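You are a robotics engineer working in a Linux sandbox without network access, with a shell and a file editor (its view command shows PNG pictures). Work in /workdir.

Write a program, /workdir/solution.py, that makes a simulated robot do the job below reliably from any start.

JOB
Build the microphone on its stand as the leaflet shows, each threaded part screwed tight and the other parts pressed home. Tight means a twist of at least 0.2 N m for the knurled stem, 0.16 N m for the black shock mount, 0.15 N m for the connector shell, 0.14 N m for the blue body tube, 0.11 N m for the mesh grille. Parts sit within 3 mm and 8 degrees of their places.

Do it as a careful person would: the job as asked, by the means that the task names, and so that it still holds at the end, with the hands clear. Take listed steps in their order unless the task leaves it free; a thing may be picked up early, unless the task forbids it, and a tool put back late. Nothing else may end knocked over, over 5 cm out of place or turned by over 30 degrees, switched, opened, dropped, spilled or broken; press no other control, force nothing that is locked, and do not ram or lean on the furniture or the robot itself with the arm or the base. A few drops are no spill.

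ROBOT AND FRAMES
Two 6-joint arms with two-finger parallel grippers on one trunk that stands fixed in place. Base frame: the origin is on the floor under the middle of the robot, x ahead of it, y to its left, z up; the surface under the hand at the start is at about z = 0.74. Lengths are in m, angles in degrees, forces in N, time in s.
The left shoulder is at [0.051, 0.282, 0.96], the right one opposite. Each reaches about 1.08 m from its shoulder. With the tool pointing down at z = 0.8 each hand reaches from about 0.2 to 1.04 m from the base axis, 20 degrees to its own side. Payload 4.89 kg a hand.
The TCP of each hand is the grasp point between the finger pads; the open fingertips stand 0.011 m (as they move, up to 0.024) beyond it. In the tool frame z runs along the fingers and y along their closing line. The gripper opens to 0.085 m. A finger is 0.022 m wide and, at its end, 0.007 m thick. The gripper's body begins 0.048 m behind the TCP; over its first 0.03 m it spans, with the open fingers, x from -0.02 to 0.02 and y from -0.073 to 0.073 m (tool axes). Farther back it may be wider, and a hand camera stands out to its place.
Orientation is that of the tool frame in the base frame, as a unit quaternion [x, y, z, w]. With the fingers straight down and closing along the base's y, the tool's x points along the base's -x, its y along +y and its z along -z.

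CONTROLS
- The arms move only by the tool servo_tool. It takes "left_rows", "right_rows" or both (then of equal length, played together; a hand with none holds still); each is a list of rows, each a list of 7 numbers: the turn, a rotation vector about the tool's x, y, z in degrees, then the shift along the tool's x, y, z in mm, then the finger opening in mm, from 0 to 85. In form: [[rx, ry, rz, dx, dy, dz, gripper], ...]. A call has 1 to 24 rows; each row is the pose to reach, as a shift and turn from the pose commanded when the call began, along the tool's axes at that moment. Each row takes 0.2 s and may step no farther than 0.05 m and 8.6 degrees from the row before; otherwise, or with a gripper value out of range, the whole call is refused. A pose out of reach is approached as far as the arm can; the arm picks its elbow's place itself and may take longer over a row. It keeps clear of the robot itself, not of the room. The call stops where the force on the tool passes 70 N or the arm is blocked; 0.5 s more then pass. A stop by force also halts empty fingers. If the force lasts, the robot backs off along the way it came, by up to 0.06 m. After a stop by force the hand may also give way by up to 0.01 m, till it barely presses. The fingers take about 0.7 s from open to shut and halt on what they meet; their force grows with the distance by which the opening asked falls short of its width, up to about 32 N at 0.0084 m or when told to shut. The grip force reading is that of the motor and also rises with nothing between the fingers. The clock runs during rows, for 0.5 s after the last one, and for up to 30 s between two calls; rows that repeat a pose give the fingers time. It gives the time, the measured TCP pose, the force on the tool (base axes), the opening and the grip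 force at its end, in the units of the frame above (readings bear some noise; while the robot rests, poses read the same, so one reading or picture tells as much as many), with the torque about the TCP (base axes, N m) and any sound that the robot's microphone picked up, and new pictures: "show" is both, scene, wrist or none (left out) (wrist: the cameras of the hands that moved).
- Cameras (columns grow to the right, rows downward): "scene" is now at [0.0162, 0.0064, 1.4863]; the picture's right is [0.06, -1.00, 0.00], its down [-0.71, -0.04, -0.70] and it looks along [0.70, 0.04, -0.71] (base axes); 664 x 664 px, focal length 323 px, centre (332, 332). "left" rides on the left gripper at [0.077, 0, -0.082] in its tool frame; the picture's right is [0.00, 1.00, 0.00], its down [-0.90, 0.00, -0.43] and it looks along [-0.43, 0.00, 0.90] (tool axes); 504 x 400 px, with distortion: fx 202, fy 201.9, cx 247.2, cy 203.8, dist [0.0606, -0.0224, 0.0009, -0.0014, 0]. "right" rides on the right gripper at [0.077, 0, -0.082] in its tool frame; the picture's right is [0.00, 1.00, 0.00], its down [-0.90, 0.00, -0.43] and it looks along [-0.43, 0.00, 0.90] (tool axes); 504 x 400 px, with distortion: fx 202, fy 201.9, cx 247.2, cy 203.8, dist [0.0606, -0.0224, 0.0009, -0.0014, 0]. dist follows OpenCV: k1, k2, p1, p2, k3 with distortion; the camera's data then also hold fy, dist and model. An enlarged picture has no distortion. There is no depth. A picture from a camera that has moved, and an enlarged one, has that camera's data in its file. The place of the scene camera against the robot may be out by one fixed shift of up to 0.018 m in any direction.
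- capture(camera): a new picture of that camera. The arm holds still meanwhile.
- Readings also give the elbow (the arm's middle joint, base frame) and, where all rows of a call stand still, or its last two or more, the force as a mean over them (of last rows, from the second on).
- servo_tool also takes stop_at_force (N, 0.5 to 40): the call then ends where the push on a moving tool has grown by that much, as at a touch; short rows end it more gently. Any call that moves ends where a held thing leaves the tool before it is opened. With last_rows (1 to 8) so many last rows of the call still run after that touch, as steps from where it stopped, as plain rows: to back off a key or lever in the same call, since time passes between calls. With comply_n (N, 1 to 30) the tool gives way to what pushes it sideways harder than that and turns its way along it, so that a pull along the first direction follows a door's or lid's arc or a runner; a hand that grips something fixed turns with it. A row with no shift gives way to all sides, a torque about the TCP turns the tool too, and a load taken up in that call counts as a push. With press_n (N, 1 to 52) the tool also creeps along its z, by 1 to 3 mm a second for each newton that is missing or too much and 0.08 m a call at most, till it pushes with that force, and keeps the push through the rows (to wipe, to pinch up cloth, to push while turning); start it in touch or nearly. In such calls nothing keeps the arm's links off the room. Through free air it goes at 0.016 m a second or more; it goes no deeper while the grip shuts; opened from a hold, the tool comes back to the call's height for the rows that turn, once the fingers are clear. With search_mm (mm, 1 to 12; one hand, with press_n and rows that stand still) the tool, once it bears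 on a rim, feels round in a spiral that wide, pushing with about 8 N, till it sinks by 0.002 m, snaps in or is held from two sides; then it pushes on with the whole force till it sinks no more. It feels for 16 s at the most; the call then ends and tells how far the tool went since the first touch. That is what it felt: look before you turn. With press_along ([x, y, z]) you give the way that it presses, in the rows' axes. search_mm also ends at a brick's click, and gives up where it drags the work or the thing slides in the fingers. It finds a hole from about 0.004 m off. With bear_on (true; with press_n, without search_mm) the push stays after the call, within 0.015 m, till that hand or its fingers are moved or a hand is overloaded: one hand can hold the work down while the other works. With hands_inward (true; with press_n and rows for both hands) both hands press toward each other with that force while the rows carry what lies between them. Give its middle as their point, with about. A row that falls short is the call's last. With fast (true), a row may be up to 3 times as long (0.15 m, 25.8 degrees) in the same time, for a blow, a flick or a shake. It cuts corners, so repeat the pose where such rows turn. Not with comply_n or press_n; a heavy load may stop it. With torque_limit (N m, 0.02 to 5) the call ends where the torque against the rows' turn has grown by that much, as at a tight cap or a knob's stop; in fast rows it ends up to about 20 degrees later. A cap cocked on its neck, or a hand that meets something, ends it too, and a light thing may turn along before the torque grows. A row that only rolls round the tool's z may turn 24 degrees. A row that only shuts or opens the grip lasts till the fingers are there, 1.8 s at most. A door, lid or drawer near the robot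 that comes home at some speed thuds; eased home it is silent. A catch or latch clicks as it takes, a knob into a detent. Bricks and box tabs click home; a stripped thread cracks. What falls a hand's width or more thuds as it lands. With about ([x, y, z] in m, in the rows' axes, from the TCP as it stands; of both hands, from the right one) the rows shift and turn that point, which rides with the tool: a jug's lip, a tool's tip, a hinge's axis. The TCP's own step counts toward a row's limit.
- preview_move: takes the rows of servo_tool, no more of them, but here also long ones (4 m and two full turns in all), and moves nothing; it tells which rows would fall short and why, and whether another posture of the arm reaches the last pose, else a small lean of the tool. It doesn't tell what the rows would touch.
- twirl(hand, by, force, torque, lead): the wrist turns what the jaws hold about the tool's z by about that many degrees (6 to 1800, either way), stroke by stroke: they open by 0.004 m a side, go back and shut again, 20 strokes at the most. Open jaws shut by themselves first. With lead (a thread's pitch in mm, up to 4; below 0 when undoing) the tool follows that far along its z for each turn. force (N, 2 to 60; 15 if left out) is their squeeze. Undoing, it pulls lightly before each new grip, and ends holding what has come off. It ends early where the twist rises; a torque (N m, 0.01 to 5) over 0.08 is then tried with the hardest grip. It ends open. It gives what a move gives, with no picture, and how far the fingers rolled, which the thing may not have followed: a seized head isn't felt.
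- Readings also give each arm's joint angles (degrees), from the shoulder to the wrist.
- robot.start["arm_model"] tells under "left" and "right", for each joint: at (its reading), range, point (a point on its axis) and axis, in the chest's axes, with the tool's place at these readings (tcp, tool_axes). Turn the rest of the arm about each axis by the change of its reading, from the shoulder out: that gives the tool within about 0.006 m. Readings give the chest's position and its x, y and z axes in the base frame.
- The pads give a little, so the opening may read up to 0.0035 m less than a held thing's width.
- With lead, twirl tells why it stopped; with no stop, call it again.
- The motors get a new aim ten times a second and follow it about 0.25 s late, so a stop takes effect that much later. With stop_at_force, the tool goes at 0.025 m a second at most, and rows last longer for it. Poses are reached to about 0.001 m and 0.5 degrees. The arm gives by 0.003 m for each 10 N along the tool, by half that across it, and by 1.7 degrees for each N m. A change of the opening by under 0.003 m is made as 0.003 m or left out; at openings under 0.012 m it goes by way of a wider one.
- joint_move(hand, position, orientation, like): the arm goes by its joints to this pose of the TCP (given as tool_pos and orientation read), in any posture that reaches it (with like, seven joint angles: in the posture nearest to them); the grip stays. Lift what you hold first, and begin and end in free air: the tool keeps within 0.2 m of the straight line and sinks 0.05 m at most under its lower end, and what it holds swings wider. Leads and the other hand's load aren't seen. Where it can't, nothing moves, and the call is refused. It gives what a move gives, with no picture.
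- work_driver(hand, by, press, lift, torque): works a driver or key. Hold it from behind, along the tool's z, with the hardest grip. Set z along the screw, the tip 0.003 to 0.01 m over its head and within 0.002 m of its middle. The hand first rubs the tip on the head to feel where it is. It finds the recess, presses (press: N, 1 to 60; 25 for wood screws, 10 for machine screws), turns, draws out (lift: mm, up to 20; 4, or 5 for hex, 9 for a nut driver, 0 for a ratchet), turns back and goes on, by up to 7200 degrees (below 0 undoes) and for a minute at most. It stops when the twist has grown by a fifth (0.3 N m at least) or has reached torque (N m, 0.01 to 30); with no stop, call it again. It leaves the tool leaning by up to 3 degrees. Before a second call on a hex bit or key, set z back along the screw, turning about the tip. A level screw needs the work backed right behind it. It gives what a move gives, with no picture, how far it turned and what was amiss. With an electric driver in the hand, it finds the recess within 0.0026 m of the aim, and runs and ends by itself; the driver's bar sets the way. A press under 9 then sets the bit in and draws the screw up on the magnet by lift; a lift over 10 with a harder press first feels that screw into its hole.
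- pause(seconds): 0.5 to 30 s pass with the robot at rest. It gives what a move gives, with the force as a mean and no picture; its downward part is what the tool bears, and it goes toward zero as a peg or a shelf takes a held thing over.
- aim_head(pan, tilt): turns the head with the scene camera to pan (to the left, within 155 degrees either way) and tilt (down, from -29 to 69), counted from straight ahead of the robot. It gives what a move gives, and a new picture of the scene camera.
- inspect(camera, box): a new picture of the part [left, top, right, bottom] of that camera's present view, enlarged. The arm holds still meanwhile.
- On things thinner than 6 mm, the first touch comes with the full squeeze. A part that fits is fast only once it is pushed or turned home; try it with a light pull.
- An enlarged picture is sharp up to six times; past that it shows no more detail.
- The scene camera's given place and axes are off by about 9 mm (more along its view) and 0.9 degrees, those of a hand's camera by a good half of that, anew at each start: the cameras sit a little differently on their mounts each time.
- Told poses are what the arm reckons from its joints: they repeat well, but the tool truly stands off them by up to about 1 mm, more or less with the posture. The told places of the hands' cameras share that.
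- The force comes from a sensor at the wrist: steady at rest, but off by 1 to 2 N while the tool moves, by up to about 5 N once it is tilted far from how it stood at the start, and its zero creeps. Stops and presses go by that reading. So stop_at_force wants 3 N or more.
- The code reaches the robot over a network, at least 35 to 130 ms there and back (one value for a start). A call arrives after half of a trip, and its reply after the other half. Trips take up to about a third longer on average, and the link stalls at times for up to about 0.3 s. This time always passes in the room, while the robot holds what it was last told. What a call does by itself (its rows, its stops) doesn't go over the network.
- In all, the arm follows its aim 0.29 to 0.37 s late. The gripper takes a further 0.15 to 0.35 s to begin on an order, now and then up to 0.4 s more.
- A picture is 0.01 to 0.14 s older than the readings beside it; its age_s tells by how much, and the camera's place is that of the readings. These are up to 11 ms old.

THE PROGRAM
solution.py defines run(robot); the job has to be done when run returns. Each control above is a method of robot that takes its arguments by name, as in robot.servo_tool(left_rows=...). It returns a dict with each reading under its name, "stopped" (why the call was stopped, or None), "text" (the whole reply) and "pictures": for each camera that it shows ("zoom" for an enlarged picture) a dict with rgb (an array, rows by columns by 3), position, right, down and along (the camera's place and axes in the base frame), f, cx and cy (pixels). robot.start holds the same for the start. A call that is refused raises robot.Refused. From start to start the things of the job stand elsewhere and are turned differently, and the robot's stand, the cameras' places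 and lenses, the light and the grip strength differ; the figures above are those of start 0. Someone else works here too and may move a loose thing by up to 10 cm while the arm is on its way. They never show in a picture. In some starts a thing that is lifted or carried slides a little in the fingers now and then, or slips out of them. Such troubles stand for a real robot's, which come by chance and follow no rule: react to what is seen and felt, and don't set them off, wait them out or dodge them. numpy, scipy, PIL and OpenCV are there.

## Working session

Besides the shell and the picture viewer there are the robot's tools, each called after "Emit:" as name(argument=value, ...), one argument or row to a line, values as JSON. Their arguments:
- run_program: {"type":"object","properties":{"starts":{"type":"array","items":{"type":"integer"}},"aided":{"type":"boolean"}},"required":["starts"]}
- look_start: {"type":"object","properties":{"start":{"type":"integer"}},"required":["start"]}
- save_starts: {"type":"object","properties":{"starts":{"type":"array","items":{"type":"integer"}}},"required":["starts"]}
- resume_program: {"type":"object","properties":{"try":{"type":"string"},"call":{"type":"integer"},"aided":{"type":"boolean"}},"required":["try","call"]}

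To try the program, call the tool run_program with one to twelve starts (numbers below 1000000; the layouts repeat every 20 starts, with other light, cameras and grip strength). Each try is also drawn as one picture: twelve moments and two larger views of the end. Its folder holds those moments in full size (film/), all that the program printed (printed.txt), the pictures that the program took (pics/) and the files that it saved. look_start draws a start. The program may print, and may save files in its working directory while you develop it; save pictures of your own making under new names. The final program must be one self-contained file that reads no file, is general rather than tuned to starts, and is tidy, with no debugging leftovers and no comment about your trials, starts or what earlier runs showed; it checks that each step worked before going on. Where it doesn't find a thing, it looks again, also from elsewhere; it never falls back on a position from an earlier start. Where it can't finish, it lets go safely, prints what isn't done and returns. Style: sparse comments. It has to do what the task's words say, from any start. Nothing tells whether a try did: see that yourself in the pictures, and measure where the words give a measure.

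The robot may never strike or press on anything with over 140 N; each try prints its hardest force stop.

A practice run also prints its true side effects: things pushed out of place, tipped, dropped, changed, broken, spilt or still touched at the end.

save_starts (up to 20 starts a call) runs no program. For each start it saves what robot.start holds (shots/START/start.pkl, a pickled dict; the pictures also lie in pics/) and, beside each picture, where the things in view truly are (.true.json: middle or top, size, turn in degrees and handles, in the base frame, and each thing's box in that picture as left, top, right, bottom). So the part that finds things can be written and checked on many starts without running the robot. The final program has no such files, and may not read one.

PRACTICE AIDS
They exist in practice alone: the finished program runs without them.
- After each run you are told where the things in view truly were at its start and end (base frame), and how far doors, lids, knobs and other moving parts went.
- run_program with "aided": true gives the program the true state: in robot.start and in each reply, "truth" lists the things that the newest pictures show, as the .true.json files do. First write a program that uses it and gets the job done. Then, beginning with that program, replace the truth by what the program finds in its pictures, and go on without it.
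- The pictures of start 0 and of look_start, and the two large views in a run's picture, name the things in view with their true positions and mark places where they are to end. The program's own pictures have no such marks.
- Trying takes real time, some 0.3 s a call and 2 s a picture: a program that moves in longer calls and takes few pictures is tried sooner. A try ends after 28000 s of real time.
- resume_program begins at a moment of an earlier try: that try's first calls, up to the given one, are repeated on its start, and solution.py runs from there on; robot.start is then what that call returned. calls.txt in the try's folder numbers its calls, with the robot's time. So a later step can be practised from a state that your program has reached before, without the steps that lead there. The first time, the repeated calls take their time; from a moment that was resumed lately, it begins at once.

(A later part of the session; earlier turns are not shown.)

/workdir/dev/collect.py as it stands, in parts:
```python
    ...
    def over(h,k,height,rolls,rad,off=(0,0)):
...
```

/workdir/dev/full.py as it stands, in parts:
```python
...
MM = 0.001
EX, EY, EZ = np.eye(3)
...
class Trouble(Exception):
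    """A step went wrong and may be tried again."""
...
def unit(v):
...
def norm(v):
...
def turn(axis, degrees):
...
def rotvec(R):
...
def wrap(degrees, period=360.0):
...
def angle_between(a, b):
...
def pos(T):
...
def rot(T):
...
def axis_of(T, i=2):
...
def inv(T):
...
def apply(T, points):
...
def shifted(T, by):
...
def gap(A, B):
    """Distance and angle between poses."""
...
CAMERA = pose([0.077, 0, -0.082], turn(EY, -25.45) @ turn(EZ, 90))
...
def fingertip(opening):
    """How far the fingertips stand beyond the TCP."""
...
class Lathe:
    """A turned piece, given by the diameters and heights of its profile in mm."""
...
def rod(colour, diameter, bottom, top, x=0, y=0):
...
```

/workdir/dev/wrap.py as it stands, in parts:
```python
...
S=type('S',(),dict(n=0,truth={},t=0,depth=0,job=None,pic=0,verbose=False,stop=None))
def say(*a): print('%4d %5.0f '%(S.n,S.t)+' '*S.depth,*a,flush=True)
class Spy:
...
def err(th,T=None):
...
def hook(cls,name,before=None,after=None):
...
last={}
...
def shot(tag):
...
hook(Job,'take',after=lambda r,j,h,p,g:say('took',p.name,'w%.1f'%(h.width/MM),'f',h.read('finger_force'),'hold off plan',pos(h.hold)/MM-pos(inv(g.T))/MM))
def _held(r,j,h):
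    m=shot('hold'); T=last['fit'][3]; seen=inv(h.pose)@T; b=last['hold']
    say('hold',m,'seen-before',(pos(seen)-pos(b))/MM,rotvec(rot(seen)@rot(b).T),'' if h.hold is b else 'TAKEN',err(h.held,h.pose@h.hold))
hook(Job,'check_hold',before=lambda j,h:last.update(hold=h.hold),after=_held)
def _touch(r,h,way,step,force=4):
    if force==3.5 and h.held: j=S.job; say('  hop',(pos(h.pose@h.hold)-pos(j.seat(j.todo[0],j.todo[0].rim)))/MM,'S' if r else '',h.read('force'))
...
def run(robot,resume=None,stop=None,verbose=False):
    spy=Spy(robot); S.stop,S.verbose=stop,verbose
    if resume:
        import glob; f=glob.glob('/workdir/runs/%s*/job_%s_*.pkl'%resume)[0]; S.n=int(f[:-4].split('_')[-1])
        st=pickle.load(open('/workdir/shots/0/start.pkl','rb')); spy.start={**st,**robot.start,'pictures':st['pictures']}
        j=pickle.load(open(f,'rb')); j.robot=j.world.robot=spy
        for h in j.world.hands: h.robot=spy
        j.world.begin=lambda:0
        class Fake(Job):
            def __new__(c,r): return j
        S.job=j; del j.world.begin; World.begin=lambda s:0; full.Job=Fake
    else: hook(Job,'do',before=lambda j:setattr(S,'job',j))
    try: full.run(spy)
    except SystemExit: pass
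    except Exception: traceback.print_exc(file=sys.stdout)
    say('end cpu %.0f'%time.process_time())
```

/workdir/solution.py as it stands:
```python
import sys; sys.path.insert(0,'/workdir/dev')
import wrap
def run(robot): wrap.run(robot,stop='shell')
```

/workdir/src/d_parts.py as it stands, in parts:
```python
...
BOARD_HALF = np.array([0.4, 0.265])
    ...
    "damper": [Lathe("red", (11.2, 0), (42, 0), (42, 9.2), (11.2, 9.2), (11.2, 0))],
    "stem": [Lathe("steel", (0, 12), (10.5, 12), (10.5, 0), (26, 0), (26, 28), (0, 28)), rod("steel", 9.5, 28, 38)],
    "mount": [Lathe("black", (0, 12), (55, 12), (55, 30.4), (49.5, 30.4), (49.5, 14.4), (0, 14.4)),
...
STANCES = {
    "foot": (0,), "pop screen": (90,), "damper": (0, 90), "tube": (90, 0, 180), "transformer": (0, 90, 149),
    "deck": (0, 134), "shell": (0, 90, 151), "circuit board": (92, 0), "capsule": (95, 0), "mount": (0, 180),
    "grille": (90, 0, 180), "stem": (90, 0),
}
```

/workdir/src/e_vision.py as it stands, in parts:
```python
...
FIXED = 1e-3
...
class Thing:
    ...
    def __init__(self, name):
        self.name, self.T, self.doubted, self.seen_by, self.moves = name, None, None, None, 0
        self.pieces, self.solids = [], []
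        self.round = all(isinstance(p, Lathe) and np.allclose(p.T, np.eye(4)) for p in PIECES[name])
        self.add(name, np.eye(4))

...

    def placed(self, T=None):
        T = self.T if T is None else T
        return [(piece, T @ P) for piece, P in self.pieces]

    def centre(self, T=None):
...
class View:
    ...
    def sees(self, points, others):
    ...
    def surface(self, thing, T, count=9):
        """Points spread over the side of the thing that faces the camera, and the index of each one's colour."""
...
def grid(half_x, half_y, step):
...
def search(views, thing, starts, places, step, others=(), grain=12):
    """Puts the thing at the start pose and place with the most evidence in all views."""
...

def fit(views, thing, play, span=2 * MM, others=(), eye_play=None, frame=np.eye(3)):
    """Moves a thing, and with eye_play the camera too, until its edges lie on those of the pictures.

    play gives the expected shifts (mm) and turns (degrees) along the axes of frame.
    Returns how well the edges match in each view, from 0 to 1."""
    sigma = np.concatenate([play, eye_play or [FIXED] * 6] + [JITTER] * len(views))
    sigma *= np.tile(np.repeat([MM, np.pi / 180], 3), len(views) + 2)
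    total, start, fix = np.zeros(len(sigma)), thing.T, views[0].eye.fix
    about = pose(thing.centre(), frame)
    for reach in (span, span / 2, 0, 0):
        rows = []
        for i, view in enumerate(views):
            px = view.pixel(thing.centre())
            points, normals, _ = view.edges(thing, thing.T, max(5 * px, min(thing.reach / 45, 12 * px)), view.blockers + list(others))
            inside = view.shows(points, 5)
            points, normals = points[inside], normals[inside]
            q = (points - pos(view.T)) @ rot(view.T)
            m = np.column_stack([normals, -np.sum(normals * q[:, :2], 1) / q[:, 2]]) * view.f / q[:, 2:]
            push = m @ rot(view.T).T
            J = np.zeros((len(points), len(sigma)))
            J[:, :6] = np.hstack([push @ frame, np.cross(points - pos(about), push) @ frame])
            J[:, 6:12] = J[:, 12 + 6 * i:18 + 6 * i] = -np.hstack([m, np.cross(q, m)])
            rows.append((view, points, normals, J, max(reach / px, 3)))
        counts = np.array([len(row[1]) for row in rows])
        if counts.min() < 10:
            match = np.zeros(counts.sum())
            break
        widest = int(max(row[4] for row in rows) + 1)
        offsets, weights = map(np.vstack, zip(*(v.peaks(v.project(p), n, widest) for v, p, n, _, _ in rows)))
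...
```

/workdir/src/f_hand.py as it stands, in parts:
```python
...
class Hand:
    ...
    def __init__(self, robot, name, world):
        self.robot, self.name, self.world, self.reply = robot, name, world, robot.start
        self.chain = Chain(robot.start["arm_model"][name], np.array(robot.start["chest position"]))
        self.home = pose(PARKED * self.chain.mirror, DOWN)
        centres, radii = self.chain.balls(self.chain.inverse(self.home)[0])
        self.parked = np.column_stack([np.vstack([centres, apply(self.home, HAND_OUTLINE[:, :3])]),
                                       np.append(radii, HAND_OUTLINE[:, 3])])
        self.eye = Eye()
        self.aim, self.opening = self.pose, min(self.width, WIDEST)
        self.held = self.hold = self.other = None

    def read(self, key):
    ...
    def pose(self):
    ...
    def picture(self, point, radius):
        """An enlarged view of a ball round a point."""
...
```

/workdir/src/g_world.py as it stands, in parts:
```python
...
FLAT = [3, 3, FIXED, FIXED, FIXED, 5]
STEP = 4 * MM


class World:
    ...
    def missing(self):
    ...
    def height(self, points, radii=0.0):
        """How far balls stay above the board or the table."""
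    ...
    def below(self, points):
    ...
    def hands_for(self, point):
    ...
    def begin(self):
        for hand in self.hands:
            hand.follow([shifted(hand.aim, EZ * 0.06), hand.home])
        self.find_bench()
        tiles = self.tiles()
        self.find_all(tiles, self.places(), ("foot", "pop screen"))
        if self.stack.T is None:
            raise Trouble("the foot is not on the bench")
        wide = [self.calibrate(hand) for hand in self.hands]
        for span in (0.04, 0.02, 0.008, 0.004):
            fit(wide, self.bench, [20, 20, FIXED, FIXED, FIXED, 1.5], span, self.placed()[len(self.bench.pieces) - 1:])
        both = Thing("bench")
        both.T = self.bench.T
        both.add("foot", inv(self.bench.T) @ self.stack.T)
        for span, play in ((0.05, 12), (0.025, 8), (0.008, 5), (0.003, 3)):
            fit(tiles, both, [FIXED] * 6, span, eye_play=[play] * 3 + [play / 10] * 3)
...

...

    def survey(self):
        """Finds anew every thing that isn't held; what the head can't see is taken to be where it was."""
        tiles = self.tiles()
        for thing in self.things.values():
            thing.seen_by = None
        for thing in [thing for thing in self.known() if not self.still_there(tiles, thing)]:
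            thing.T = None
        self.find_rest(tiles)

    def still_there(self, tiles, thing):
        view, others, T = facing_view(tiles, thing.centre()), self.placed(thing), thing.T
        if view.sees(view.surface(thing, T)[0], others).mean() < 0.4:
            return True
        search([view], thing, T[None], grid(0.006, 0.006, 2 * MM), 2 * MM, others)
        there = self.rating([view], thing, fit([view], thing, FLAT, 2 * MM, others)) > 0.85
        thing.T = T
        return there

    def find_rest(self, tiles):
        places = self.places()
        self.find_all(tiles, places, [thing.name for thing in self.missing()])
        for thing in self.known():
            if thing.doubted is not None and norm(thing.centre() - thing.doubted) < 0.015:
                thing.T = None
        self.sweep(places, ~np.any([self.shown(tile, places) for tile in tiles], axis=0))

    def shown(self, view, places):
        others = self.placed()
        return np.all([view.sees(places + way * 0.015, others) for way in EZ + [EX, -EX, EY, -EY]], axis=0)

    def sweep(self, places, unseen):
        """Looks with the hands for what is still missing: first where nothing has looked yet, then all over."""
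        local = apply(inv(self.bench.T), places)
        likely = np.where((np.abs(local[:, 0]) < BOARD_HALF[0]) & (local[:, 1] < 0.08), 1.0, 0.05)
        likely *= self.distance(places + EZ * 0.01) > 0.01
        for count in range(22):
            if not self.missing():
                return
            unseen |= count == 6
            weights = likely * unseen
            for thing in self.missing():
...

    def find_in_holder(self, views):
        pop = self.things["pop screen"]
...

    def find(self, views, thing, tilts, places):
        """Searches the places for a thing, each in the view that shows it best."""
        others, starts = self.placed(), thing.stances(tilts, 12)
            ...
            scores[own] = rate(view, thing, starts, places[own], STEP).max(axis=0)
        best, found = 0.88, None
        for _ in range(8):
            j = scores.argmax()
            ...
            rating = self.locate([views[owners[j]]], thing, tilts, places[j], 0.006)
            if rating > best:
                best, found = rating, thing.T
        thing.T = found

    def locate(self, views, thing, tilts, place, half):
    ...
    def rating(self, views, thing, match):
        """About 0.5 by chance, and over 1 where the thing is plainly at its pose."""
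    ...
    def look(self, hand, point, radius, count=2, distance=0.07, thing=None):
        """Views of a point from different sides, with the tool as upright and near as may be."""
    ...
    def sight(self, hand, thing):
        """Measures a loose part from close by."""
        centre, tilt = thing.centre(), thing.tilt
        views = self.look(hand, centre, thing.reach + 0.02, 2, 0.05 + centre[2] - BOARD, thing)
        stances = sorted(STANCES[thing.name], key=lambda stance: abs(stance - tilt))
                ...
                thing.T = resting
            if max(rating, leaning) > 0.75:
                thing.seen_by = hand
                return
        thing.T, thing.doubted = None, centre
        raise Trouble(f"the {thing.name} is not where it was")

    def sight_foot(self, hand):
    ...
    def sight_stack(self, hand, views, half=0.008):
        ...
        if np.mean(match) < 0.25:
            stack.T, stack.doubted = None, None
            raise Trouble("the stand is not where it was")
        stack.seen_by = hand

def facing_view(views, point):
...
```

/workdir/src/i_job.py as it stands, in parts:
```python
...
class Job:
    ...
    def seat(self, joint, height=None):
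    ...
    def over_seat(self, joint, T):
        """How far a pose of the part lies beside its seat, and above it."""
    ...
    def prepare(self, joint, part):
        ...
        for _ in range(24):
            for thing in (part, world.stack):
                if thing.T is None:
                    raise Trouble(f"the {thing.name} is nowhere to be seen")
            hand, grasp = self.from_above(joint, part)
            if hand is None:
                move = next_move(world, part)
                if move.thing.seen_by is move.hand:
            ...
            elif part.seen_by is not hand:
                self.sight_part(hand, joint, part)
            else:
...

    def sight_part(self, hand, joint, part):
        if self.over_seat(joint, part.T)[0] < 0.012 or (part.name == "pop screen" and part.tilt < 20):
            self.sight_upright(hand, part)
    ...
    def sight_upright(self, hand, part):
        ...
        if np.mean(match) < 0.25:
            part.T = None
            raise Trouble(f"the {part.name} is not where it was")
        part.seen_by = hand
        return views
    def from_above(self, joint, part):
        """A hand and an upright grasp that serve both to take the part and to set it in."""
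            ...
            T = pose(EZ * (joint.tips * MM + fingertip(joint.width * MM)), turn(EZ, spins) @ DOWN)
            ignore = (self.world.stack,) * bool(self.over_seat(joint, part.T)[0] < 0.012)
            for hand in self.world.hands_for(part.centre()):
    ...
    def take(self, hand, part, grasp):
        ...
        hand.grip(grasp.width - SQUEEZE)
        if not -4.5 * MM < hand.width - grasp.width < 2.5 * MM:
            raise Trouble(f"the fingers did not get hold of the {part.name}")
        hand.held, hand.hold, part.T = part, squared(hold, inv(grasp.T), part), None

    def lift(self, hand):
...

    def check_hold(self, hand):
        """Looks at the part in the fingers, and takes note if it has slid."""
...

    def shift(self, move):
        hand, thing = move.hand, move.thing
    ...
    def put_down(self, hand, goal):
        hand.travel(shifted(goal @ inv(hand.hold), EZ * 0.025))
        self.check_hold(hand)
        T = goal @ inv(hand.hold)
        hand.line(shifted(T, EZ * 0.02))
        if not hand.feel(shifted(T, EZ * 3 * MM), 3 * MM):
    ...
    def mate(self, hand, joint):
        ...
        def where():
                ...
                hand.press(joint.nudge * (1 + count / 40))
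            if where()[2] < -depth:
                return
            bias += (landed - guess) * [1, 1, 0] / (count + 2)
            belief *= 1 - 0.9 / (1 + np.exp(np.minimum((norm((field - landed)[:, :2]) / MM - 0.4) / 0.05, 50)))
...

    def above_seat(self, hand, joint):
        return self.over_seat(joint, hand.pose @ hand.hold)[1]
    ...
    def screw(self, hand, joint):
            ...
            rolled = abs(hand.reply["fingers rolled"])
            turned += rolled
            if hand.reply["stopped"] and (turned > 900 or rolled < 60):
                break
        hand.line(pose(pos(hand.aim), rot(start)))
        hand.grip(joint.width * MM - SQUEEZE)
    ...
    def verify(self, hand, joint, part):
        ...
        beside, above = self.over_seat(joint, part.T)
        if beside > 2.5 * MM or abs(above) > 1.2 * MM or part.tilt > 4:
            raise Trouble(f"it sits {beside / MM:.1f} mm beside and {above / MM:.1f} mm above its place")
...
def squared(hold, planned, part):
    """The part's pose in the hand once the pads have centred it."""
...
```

View /tmp/m.png

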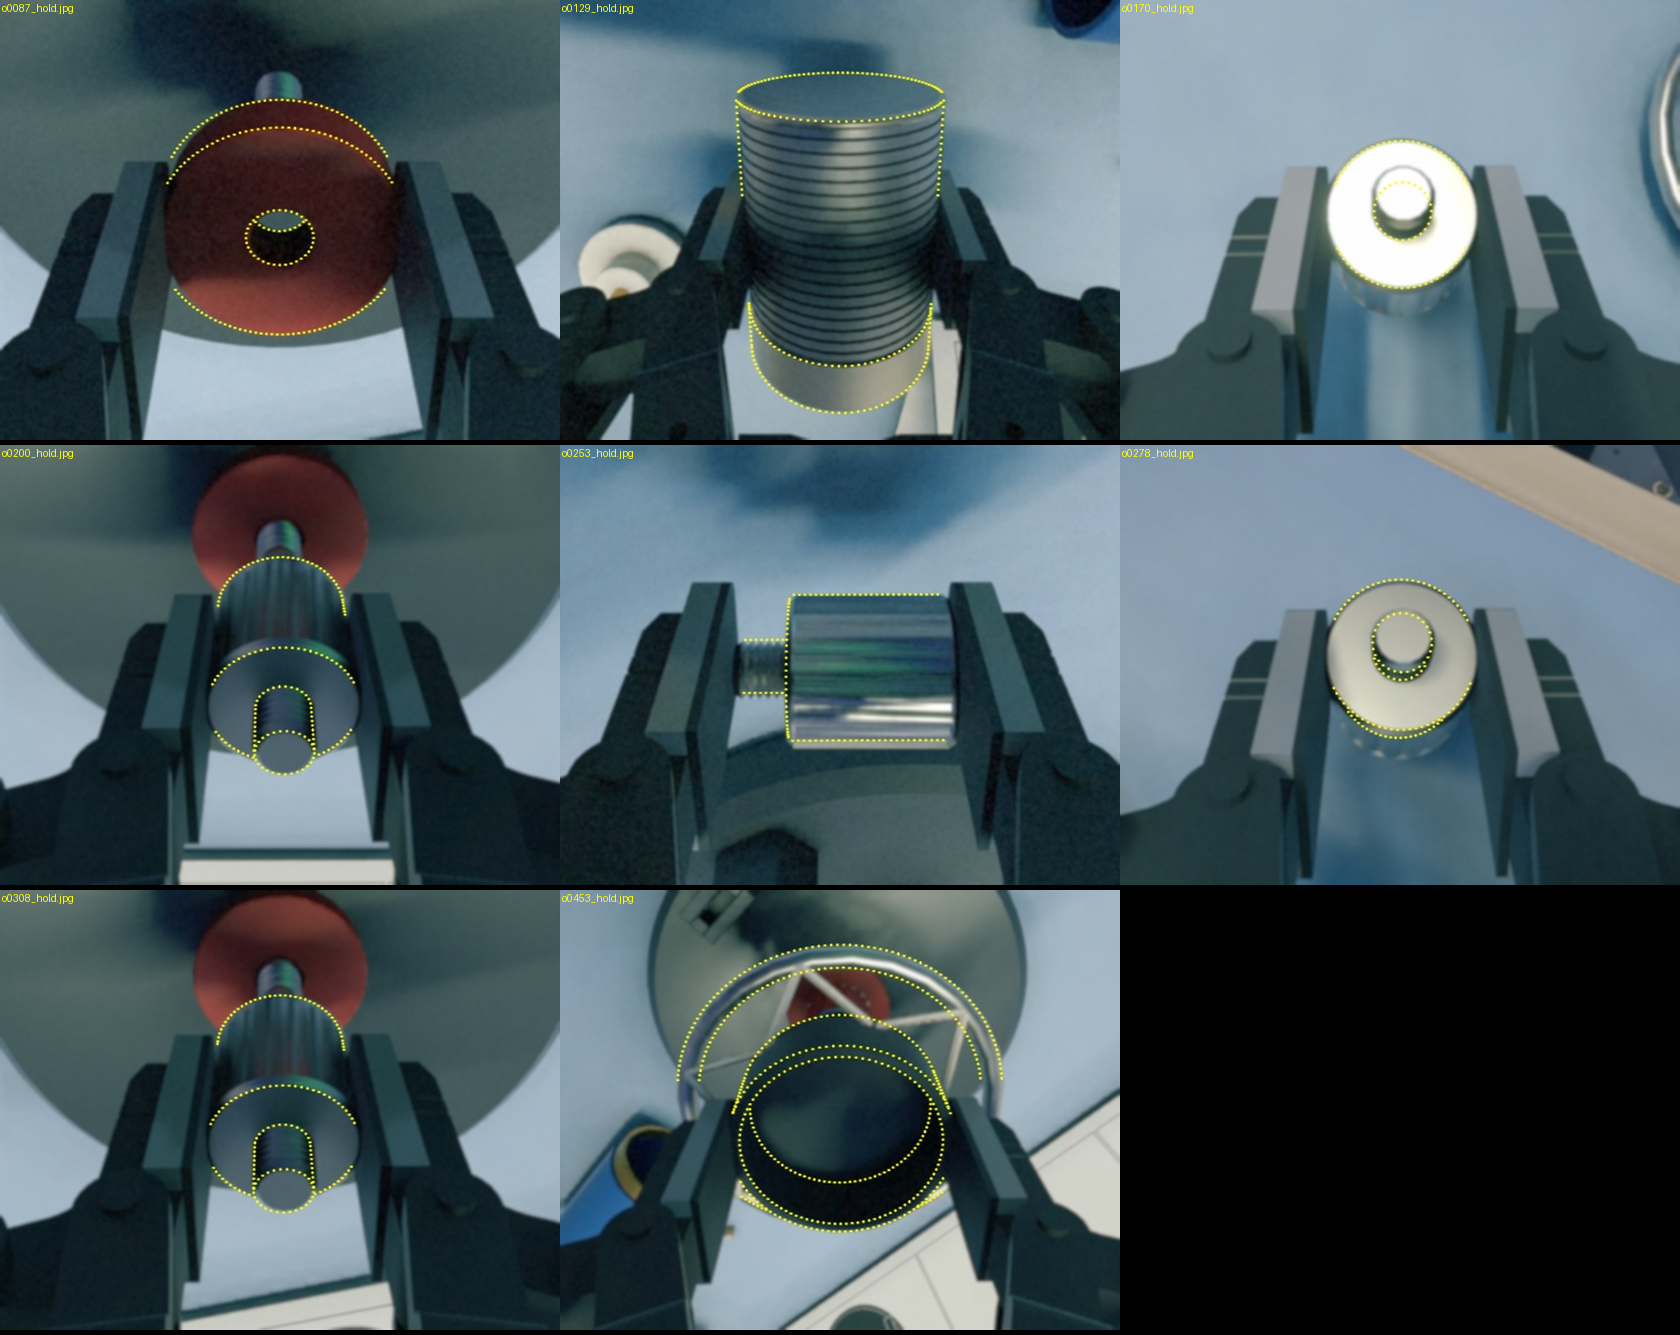

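```bash
cd /workdir; for d in runs/038*; do echo $d $(stat -c '%y' $d/solution.py | cut -c12-19) $(stat -c '%y' $(ls -tr $d/pics/* | head -1) | cut -c12-19) $(stat -c '%y' $d/film.png | cut -c12-19) $(tail -1 $d/calls.txt | cut -c1-40); done; sed -n 1,8p runs/040*/printed.txt | cut -c1-200; sed -n 10,27p runs/040*/printed.txt | cut -c1-200; sed -n 62,140p runs/040*/printed.txt | cut -c1-170
```

```text
runs/038_start201 04:06:02 00:00:00 00:00:00 11 7.8 s inspect
runs/038_start203 04:06:52 00:00:00 00:00:00 11 8.5 s inspect
runs/038_start204 04:06:32 00:00:00 00:00:00 11 8.4 s inspect
runs/038_start205 04:06:02 00:00:00 00:00:00 11 8.5 s inspect
runs/038_start206 04:06:32 00:00:00 00:00:00 11 8.7 s inspect
runs/038_start208 04:06:03 00:00:00 00:00:00 11 8.6 s inspect
runs/038_start209 04:06:03 00:00:00 00:00:00 11 8.7 s inspect
runs/038_start211 04:06:31 00:00:00 00:00:00 11 7.9 s inspect
runs/038_start214 04:06:32 00:00:00 00:00:00 11 8.1 s inspect
runs/038_start217 04:06:52 00:00:00 00:00:00 11 8.7 s inspect
  34    58  calibrated left [-2.43  3.26 -0.52] [0.57 0.62 0.05] m[0.82 0.78 0.59 0.59 0.88 0.75] err [0.23 0.35] yaw -0.0 mat [ 94.91 118.85 137.73]
  60   115  calibrated right [-0.85 -2.17 -3.14] [-0.23 -0.33  0.2 ] m[0.82 0.77 0.48 0.59 0.71 0.84] err [0.82 0.88] yaw -0.5 mat [116.78 141.15 157.12]
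  60   115  sweep for ['grille']
  63   133     stem err [ 104.5  -644.33   -0.  ] tilt 90/90
  63   133  surveyed; missing []
  63   133  ===== damper cpu 30
  70   148  stack right m[0.57 0.64] err [0.98 0.89] yaw -0.5
  77   160  sight right damper m[0.85 0.64] [1.59 1.62] err [ 1.45  1.22 -0.4 ] tilt 0/0
  87   176  hold m[0.51] seen-before [-2.16  0.    2.23] [-0.   -1.55 -0.  ] TAKEN err [ 2.9   0.17 -1.63] tilt 2/0
  94   187    hop [-0.17  0.38 -1.59] S [ 0.7 -0.5  0.6]
  95   189   . servo {'press_n': 8.0}   z65.5 F [-0.9, -1.7, 7.0] tz 0.0 j6 42.7 w38.9
  97   191    hop [-0.85  0.13 -1.38] S [ 0.8 -0.8  1.4]
  98   193   . servo {'press_n': 8.2}   z65.7 F [-0.8, -1.8, 7.6] tz -0.01 j6 42.5 w38.9
 100   200    hop [ 0.32 -0.74 -8.09]  [ 0.2 -0.5  1.1]
 102   206   . servo {'press_n': 14}   z44.2 F [-2.6, -1.7, 12.4] tz -0.01 j6 42.2 w41.3
 112   222  upright damper m[0.75 0.79] err [0.93 0.1  0.05] tilt 1/0 over seat [ 1.04 -0.05]
 112   222  ===== stem cpu 31
 119   239  sight right grille m[0.65 0.62] [1.2  1.24] err [1.06 0.32 0.25] tilt 90/90
 119   239  shift grille right cost 4.2 lean 10->10 tilt 90 w50 to [ 0.69 -0.26]
 125   255  took grille w48.8 f 32.4 hold off plan [0.79 0.01 0.93]
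 129   261  hold m[0.61] seen-before [ 0.99  0.   -0.42] [ 0.   -0.47 -0.  ]  err [1.11 0.43 0.55] tilt 90/90
 143   285  !! in sight the stem is not where it was
stem: the stem is not where it was
 152   294     tube err [ 4.64  0.21 -0.1 ] tilt 90/90
 152   294  surveyed; missing []
 159   313  sight left stem m[0.57 0.62] [1.11 1.14] err [-0.05 -0.05 -0.  ] tilt 90/90
 308   615  hold m[0.58] seen-before [-2.19 -0.    4.09] [-0.    2.86  0.  ] TAKEN err [ 3.81 -0.78 -4.2 ] tilt 3/0
 315   626    hop [ 0.07  0.   -4.14]  [-0.2  0.  -0.5]
 318   680   . twirl  ['fingers rolled: 720.0']  z71.8 F [-0.9, 0.4, -0.1] tz 0.0 j6 12.4 w39.6
 319   718   . twirl  ['fingers rolled: 467.0'] the twist at the w z70.7 F [-1.2, 0.1, -0.2] tz 0.0 j6 -74.5 w38.9
 322   729   . servo {'torque_limit': 0.27}   z71.0 F [-0.6, 0.3, -0.3] tz 0.17 j6 -2.8 w25.7
 323   735   . servo {'torque_limit': 0.27}  stopped in row 16  z71.0 F [-0.9, -0.1, -0.5] tz 0.0 j6 -17.8 w26.1
 324   736   . servo {'torque_limit': 0.27}  stopped in row 3 ( z71.1 F [-0.3, -0.8, 0.0] tz -0.1 j6 -18.2 w26.1
 325   738   . servo {'torque_limit': 0.27}  stopped in row 3 ( z71.1 F [-0.2, 0.1, 0.0] tz -0.1 j6 -18.6 w25.7
 335   753  upright stem m[0.63 0.63] err [ 0.11  0.11 -1.3 ] tilt 1/0 over seat [ 0.99 -1.3 ]
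stem: it sits 1.0 mm beside and -1.3 mm above its place
 343   757  surveyed; missing []
 350   774  stack right m[0.57 0.58] err [0.52 0.85] yaw -0.4
 357   785  upright stem m[0.62 0.58] err [ 0.69  0.81 -1.24] tilt 0/0 over seat [ 0.18 -1.24]
 363   794  took stem w25.7 f 35.2 hold off plan [ 0.67 -0.    0.1 ]
 365   807   . twirl  ['fingers rolled: 0.0'] the twist at the w z60.0 F [1.2, -0.9, 0.3] tz 0.0 j6 -32.4 w38.3
 368   812   . servo {'torque_limit': 0.27}  stopped in row 6 ( z60.1 F [0.1, -0.6, 1.3] tz -0.2 j6 -28.4 w25.7
 369   813   . servo {'torque_limit': 0.27}  stopped in row 3 ( z60.1 F [0.9, -0.9, 1.0] tz -0.25 j6 -27.6 w25.7
 370   814   . servo {'torque_limit': 0.27}  stopped in row 3 ( z60.1 F [0.9, -0.7, 0.9] tz -0.24 j6 -27.2 w25.7
 380   829  upright stem m[0.59 0.61] err [ 0.77  0.84 -1.24] tilt 0/0 over seat [ 0.24 -1.24]
stem: it sits 0.2 mm beside and -1.2 mm above its place
 388   834  surveyed; missing []
 395   850  stack right m[0.72 0.62] err [1.02 1.07] yaw -0.2
 402   861  upright stem m[0.51 0.64] err [ 0.85  0.86 -1.45] tilt 1/0 over seat [ 0.2  -1.45]
 408   870  took stem w25.7 f 37.9 hold off plan [-0.36 -0.   -0.39]
 410   883   . twirl  ['fingers rolled: 1.0'] the twist at the w z59.0 F [0.9, -0.5, 0.9] tz 0.01 j6 3.0 w39.3
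 413   892   . servo {'torque_limit': 0.27}   z59.0 F [-1.4, -1.9, 1.6] tz 0.21 j6 13.1 w25.7
 414   898   . servo {'torque_limit': 0.27}   z58.9 F [1.0, -1.1, 0.8] tz 0.35 j6 28.9 w25.7
 415   902   . servo {'torque_limit': 0.27}   z58.8 F [0.6, 0.8, 1.1] tz 0.13 j6 45.2 w25.7
 416   906   . servo {'torque_limit': 0.27}  stopped in row 11  z58.8 F [0.8, -0.8, 0.9] tz -0.21 j6 54.5 w25.7
 417   908   . servo {'torque_limit': 0.27}  stopped in row 4 ( z58.8 F [1.8, -0.6, 2.0] tz -0.26 j6 55.4 w25.7
 418   909   . servo {'torque_limit': 0.27}  stopped in row 4 ( z58.7 F [1.7, -1.3, 0.8] tz -0.23 j6 55.8 w25.7
 428   924  upright stem m[0.64 0.63] err [ 0.67  1.2  -1.09] tilt 1/0 over seat [ 0.55 -1.09]
 428   924  ===== mount cpu 71
 436   942  stack left m[0.55 0.53] err [-0.02  0.44] yaw -0.1
 443   955  sight left mount m[0.43 0.51] [0.99 1.  ] err [ 0.87 -0.29  0.2 ] tilt 0/0
 449   964  took mount w53.5 f 32.5 hold off plan [-0.    0.    0.79]
 453   971  hold m[0.43] seen-before [-0.33  0.    0.36] [ 0.   -0.85  0.  ]  err [ 0.36 -0.92 -0.  ] tilt 0/0
 460   982    hop [-0.39 -0.26 -5.  ]  [-1.2 -0.3 -0.8]
 463  1035   . twirl  ['fingers rolled: 720.0']  z101.1 F [-1.0, -0.3, -0.2] tz 0.0 j6 -18.3 w67.7
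 464  1071   . twirl  ['fingers rolled: 334.0'] the twist at the w z100.5 F [-0.3, -0.7, -0.6] tz 0.02 j6 -3.0 w66.7
 467  1079   . servo {'torque_limit': 0.3}  stopped in row 15  z100.8 F [-0.4, -0.4, -0.4] tz -0.07 j6 -31.1 w54.8
 468  1081   . servo {'torque_limit': 0.3}  stopped in row 3 ( z100.8 F [-0.9, -0.1, -0.7] tz -0.13 j6 -32.3 w54.8
 469  1082   . servo {'torque_limit': 0.3}  stopped in row 4 ( z100.8 F [-1.0, 0.0, -0.5] tz -0.29 j6 -33.7 w54.8
 479  1098  upright mount m[0.51 0.47] err [ 0.13  0.35 -0.23] tilt 0/0 over seat [0.16 0.57]
 479  1098  ===== shell cpu 73
 479  1098  end cpu 73
```

```bash
cd /workdir; cp -r src old/src2; python - <<'EOF'
import re
def sub(f,a,b,cnt=1):
    s=open(f).read(); assert a in s,(f,a); open(f,'w').write(s.replace(a,b,cnt))
sub('src/d_parts.py','Lathe("steel", (0, 12), (10.5, 12), (10.5, 0), (26, 0), (26, 28), (0, 28)), rod("steel", 9.5, 28, 38)]',
 'Lathe("steel", (0, 12), (10.5, 12), (10.5, 0), (26, 0), (26, 27), (24.2, 28), (0, 28)),\n             rod("steel", 9.3, 28, 38)]')
sub('src/e_vision.py','eye_play=None, frame=np.eye(3)):','eye_play=None, about=None):')
sub('src/e_vision.py','along the axes of frame.','along the axes of the pose about.')
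sub('src/e_vision.py','    about = pose(thing.centre(), frame)\n','    about = pose(thing.centre()) if about is None else about\n')
sub('src/e_vision.py','np.hstack([push @ frame, np.cross(points - pos(about), push) @ frame])','np.hstack([push @ rot(about), np.cross(points - pos(about), push) @ rot(about)])')
sub('src/e_vision.py','self.name, self.T, self.doubted, self.seen_by, self.moves = name, None, None, None, 0\n        self.pieces, self.solids = [], []',
 'self.name, self.T, self.hint, self.seen_by, self.moves = name, None, None, None, 0\n        self.pieces, self.solids, self.refuted = [], [], []')
sub('src/e_vision.py','''    def placed(self, T=None):''','''    def lose(self, why="is not where it was"):
        self.refuted.append(self.centre())
        self.T = None
        raise Trouble(f"the {self.name} {why}")

    def placed(self, T=None):''')
s=open('src/g_world.py').read()
a=s.index('    def survey(self):'); b=s.index('    def find_in_holder')
s=s[:a]+'''    def survey(self):
        """Finds anew every thing that isn't held; what the head can't see is taken to be where it was."""
        tiles = self.tiles()
        for thing in self.things.values():
            thing.seen_by = None
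        for thing in [thing for thing in self.known() if not self.still_there(tiles, thing)]:
            thing.T, thing.hint = None, thing.centre()
        self.find_rest(tiles)

    def still_there(self, tiles, thing):
        view, others, T = facing_view(tiles, thing.centre()), self.placed(thing), thing.T
        if self.on_stack(thing) or view.sees(view.surface(thing, T)[0], others).mean() < 0.4:
            return True
        search([view], thing, T[None], grid(0.006, 0.006, 2 * MM), 2 * MM, others)
        there = self.rating([view], thing, fit([view], thing, FLAT, 2 * MM, others)) > 0.8
        thing.T = T
        return there

    def on_stack(self, thing):
        stack = self.stack
        return thing is not stack and stack.T is not None and stack.distance(pos(inv(stack.T) @ thing.T)) < 0.012 < (
            self.height(pos(thing.T)))

    def find_rest(self, tiles):
        """Finds what is missing; the hands look where the head is unsure, then where it can't see, then all over."""
        places = self.places()
        local = apply(inv(self.bench.T), places)
        likely = np.where((np.abs(local[:, 0]) < BOARD_HALF[0]) & (local[:, 1] < 0.08), 1.0, 0.05)
        unvisited = np.ones(len(places), bool)
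        for count in range(30):
            if count < 10:
                self.find_all(tiles, places[unvisited], SURE)
            if not self.missing():
                return
            if hinted := next((thing for thing in self.missing() if thing.hint is not None), None):
                point, hinted.hint = self.below(hinted.hint), None
            else:
                seen = np.any([self.shown(tile, places) for tile in tiles], axis=0)
                weights = likely * unvisited * np.where(seen, 0.03, 1) * (self.distance(places + EZ * 0.01) > 0.01)
                weights = weights.reshape(-1, len(np.unique(local[:, 0].round(4))))
                point = places[ndimage.gaussian_filter(weights, 0.03 / STEP).argmax()]
            unvisited &= norm(places - point) > 0.03
            try:
                views = self.look(self.hands_for(point)[0], point + EZ * 0.015, 0.13, 1, 0.15)
            except Trouble:
                continue
            self.find_all(views, places, LIKELY)
            unvisited &= ~self.shown(views[0], places, 0.035)

    def shown(self, view, places, margin=0.015):
        others = self.placed()
        return np.all([view.sees(places + EZ * 0.015 + way * margin, others) for way in (EX, -EX, EY, -EY)], axis=0)

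    def find_all(self, views, places, least):
        if self.things["pop screen"] in self.missing():
            self.find_in_holder(views)
        for kinds in (slice(0, 1), slice(1, None)):
            for thing in self.missing():
                if STANCES[thing.name][kinds]:
                    self.find(views, thing, STANCES[thing.name][kinds], places, least)

'''+s[b:]
open('src/g_world.py','w').write(s)
sub('src/g_world.py','def find(self, views, thing, tilts, places):\n        """Searches the places for a thing, each in the view that shows it best."""','def find(self, views, thing, tilts, places, least):\n        """Searches the places for a thing, each in the view that shows it best. A weak find is kept as a hint."""')
sub('src/g_world.py','''        best, found = 0.88, None
''','''        best, found = LIKELY, None
''')
sub('src/g_world.py','''            if rating > best:
                best, found = rating, thing.T
        thing.T = found
''','''            rating -= 0.1 * sum(norm(thing.centre() - place) < 0.015 for place in thing.refuted)
            if rating > best:
                best, found = rating, thing.T
        thing.T = found if best >= least else None
        if found is not None:
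            thing.hint = thing.centre(found) if thing.T is None else None
''')
sub('src/g_world.py','STEP = 4 * MM\n','STEP = 4 * MM\nLIKELY, SURE = 0.88, 1.12\n')
sub('src/g_world.py','''        self.find_all(tiles, self.places(), ("foot", "pop screen"))
''','''        self.find_in_holder(tiles)
        self.find(tiles, self.stack, STANCES["foot"], self.places(), LIKELY)
''')
sub('src/g_world.py','''        thing.T, thing.doubted = None, centre
        raise Trouble(f"the {thing.name} is not where it was")
''','''        thing.T = before
        thing.lose()
''')
sub('src/g_world.py','centre, tilt = thing.centre(), thing.tilt\n','before, centre, tilt = thing.T, thing.centre(), thing.tilt\n')
sub('src/g_world.py','''            stack.T, stack.doubted = None, None
            raise Trouble("the stand is not where it was")
''','''            stack.lose()
''')
sub('src/g_world.py','if max(rating, leaning) > 0.75:','if max(rating, leaning) > 0.7:')
sub('src/f_hand.py','self.held = self.hold = self.other = None','self.held = self.hold = self.sight = self.other = None')

f='src/i_job.py'
sub(f,'''            for thing in (part, world.stack):
                if thing.T is None:
                    raise Trouble(f"the {thing.name} is nowhere to be seen")
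            hand, grasp = self.from_above(joint, part)
            if hand is None:
''','''            if world.stack.T is None:
                raise Trouble("the foot is nowhere to be seen")
            if part.T is None:
                part.T = self.seat(joint, joint.rest)
            hand, grasp = self.from_above(joint, part)
            if hand is None and part.seen_by is None:
                self.sight_part(world.hands_for(part.centre())[0], part)
            elif hand is None:
''')
sub(f,'self.sight_part(hand, joint, part)','self.sight_part(hand, part)')
sub(f,'''    def sight_part(self, hand, joint, part):
        if self.over_seat(joint, part.T)[0] < 0.012 or''','''    def sight_part(self, hand, part):
        if self.world.on_stack(part) or''')
sub(f,'''            part.T = None
            raise Trouble(f"the {part.name} is not where it was")
''','''            part.lose()
''')
sub(f,'ignore = (self.world.stack,) * bool(self.over_seat(joint, part.T)[0] < 0.012)','ignore = (self.world.stack,) * bool(self.world.on_stack(part))')
sub(f,'''        if not -4.5 * MM < hand.width - grasp.width < 2.5 * MM:
            raise Trouble(f"the fingers did not get hold of the {part.name}")
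        hand.held, hand.hold, part.T = part, squared(hold, inv(grasp.T), part), None
''','''        if not -6 * MM < hand.width - grasp.width < 2.5 * MM:
            raise Trouble(f"the fingers did not get hold of the {part.name}")
        hand.held, hand.hold, part.T = part, squared(hold, inv(grasp.T), part), None
        hand.sight = self.see_hold(hand, hand.hold)[0]
        ray, off = part.centre(hand.hold) - pos(CAMERA), part.centre(hand.sight) - part.centre(hand.hold)
        if norm(np.cross(off, unit(ray))) > 2.5 * MM:
            hand.held, part.T = None, hand.pose @ hand.sight
            raise Trouble(f"the {part.name} has moved")
''')
s=open(f).read()
a=s.index('    def check_hold'); b=s.index('    def shift')
s=s[:a]+'''    def see_hold(self, hand, start):
        """The held part's pose in the hand as the camera sees it, and how much better that matches than start."""
        part, others = hand.held, self.world.placed()
        view = hand.picture(part.centre(hand.pose @ hand.hold), min(part.reach + 0.015, 0.06))
        pads = hand.pose @ pose([0, 0, fingertip(hand.width) - 0.01])
        upright = angle_between(axis_of(hand.hold), -EZ) < 30 and angle_between(axis_of(pads), -EZ) < 10
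        play = [FIXED if upright else 2, FIXED, 3, FIXED, 3, FIXED]
        part.T = hand.pose @ start
        before = fit([view], part, [FIXED] * 6, MM, others)[0]
        near = fit([view], part, play, 2.5 * MM, others, about=pads)[0], part.T
        turned = pads @ pose(R=turn(EY, np.arange(-24, 25, 4.0))) @ inv(pads) @ hand.pose @ start
        slides = np.array([(x, 0, z) for x in ([0] if upright else range(-12, 13, 2)) for z in range(-10, 21)])
        search([view], part, turned, slides * MM @ rot(pads).T, MM, others)
        far = fit([view], part, play, 2.5 * MM, others, about=pads)[0], part.T
        match, T = far if far[0] > near[0] + 0.08 else near
        part.T = None
        return inv(hand.pose) @ T, match - before

    def check_hold(self, hand):
        """Takes note if the part has slid in the fingers, and tells by what angle."""
        seen, gain = self.see_hold(hand, hand.sight)
        distance, angle = gap(seen, hand.sight)
        if gain < 0.08 or (distance < MM and angle < 1.5):
            return 0
        hand.hold, hand.sight = seen @ inv(hand.sight) @ hand.hold, seen
        return angle

    def check_stack(self, hand):
        """Makes sure, with the part over it, that the stand hasn't been moved."""
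        stack, T = self.world.stack, self.world.stack.T
        view = hand.picture(pos(T) + EZ * 0.03, 0.11)
        others = self.world.placed(stack) + hand.held.placed(hand.pose @ hand.hold)
        before = fit([view], stack, [FIXED] * 6, MM, others)[0]
        search([view], stack, T[None], grid(0.03, 0.03, 2 * MM), 2 * MM, others, grain=30)
        match = fit([view], stack, [3, 3, FIXED, FIXED, FIXED, 1], 3 * MM, others)[0]
        moved, stack.T = gap(stack.T, T)[0], T
        if max(before, match) < 0.2 or (moved > 2.5 * MM and match > before + 0.08):
            raise Trouble("the stand has been moved")

'''+s[b:]
open(f,'w').write(s)
sub(f,'''        self.check_hold(hand)
        X = rim @ inv(hand.hold)
''','''        self.check_stack(hand)
        if self.check_hold(hand) > 2:
            raise Trouble("the part has turned in the fingers")
        if joint.name == "pop screen":
            self.see_blade(hand)
        X = rim @ inv(hand.hold)
''')
sub(f,'''            if where()[2] < -depth:
                return
''','''            if where()[2] < -depth and self.check_hold(hand) > 4:
                raise Trouble("the part has turned in the fingers")
            if where()[2] < -depth:
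                return
''')
sub(f,'''    def above_seat(self, hand, joint):''','''    def see_blade(self, hand):
        """Measures the far end of the pop screen together with the socket under it."""
        pop, stack = hand.held, self.world.stack
        view = hand.picture(pos(hand.pose @ hand.hold), 0.05)
        pop.T = hand.pose @ hand.hold
        for span in (6 * MM, 3 * MM, 1.5 * MM):
            fit([view], pop, [FIXED, FIXED, FIXED, 1, 1, FIXED], span, self.world.placed(pop), about=hand.pose)
        known = stack.T
        for span in (3 * MM, 1.5 * MM):
            fit([view], stack, [1, 1, FIXED, FIXED, FIXED, FIXED], span, self.world.placed(stack))
        hand.hold = inv(hand.pose) @ shifted(pop.T, pos(known) - pos(stack.T))
        pop.T, stack.T = None, known

    def above_seat(self, hand, joint):''')
sub(f,'''            turned += rolled
''','''            turned += rolled
            if hand.reply["stopped"] and "twist" not in hand.reply["stopped"]:
                raise Trouble(f"the part is not between the fingers: {hand.reply['stopped']}")
''')
sub(f,'if beside > 2.5 * MM or abs(above) > 1.2 * MM or part.tilt > 4:','if beside > 2.5 * MM or not -2.5 * MM < above < 1.5 * MM or part.tilt > 4:')

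f='dev/wrap.py'
sub(f,"def say(*a): print('%4d %5.0f '%(S.n,S.t)+' '*S.depth,*a,flush=True)","LOG=open('log.txt','w')\ndef say(*a): print('%4d %5.0f'%(S.n,S.t),*a,flush=True,file=LOG)")
s=open(f).read()
s=re.sub(r"hook\(World,'sweep'.*\n","""def _find(r,w,views,th,tilts,places,least):
    if th.T is not None or th.hint is not None:
        b=max(last.pop('loc',[0]))
        if b>LIKELY and (b<1.2 or len(views)==1): say('  find',th.name,len(views),'%.2f'%b,err(th) if th.T is not None else 'hint %s'%th.hint)
    last['loc']=[0]
hook(World,'find',after=_find)
hook(World,'locate',after=lambda r,*a:last.update(loc=last.get('loc',[])+[r]))
""",s)
a=s.index("def _held"); b=s.index("def _touch")
s=s[:a]+'''def _held(r,j,h,b):
    seen=r[0]; last['fit']=(*last['fit'][:3],h.pose@seen); m=shot('hold'); p=h.held
    say('  hold',m,'gain %.2f'%r[1],'d',(p.centre(seen)-p.centre(b))/MM,'r %.1f'%rotvec(rot(seen)@rot(b).T)[1],err(p,h.pose@h.hold))
hook(Job,'see_hold',after=_held)
hook(Job,'check_hold',after=lambda r,j,h:r and say('SLID',r,err(h.held,h.pose@h.hold)))
hook(Job,'check_stack',after=lambda r,j,h:say('  hover',shot('hover'),(pos(last['fit'][3])-pos(j.world.stack.T))/MM))
hook(Job,'see_blade',before=lambda j,h:last.update(hold=h.hold),after=lambda r,j,h:say('  blade',shot('blade'),(pos(h.hold)-pos(last['hold']))/MM))
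'''+s[b:]
s=s.replace("say('end cpu %.0f'%time.process_time())","say('end cpu %.0f'%time.process_time()); print('left:',[j.name for j in S.job.todo],S.n,'calls')")
open(f,'w').write(s)
EOF
python build.py; cat > solution.py <<'EOF'
import sys; sys.path.insert(0,'/workdir/dev')
import wrap
def run(robot): wrap.run(robot)
EOF
cd /tmp && python -c "
import sys; sys.path.insert(0,'/workdir/dev'); import wrap"; cd /workdir
```

```text
(no output)
```

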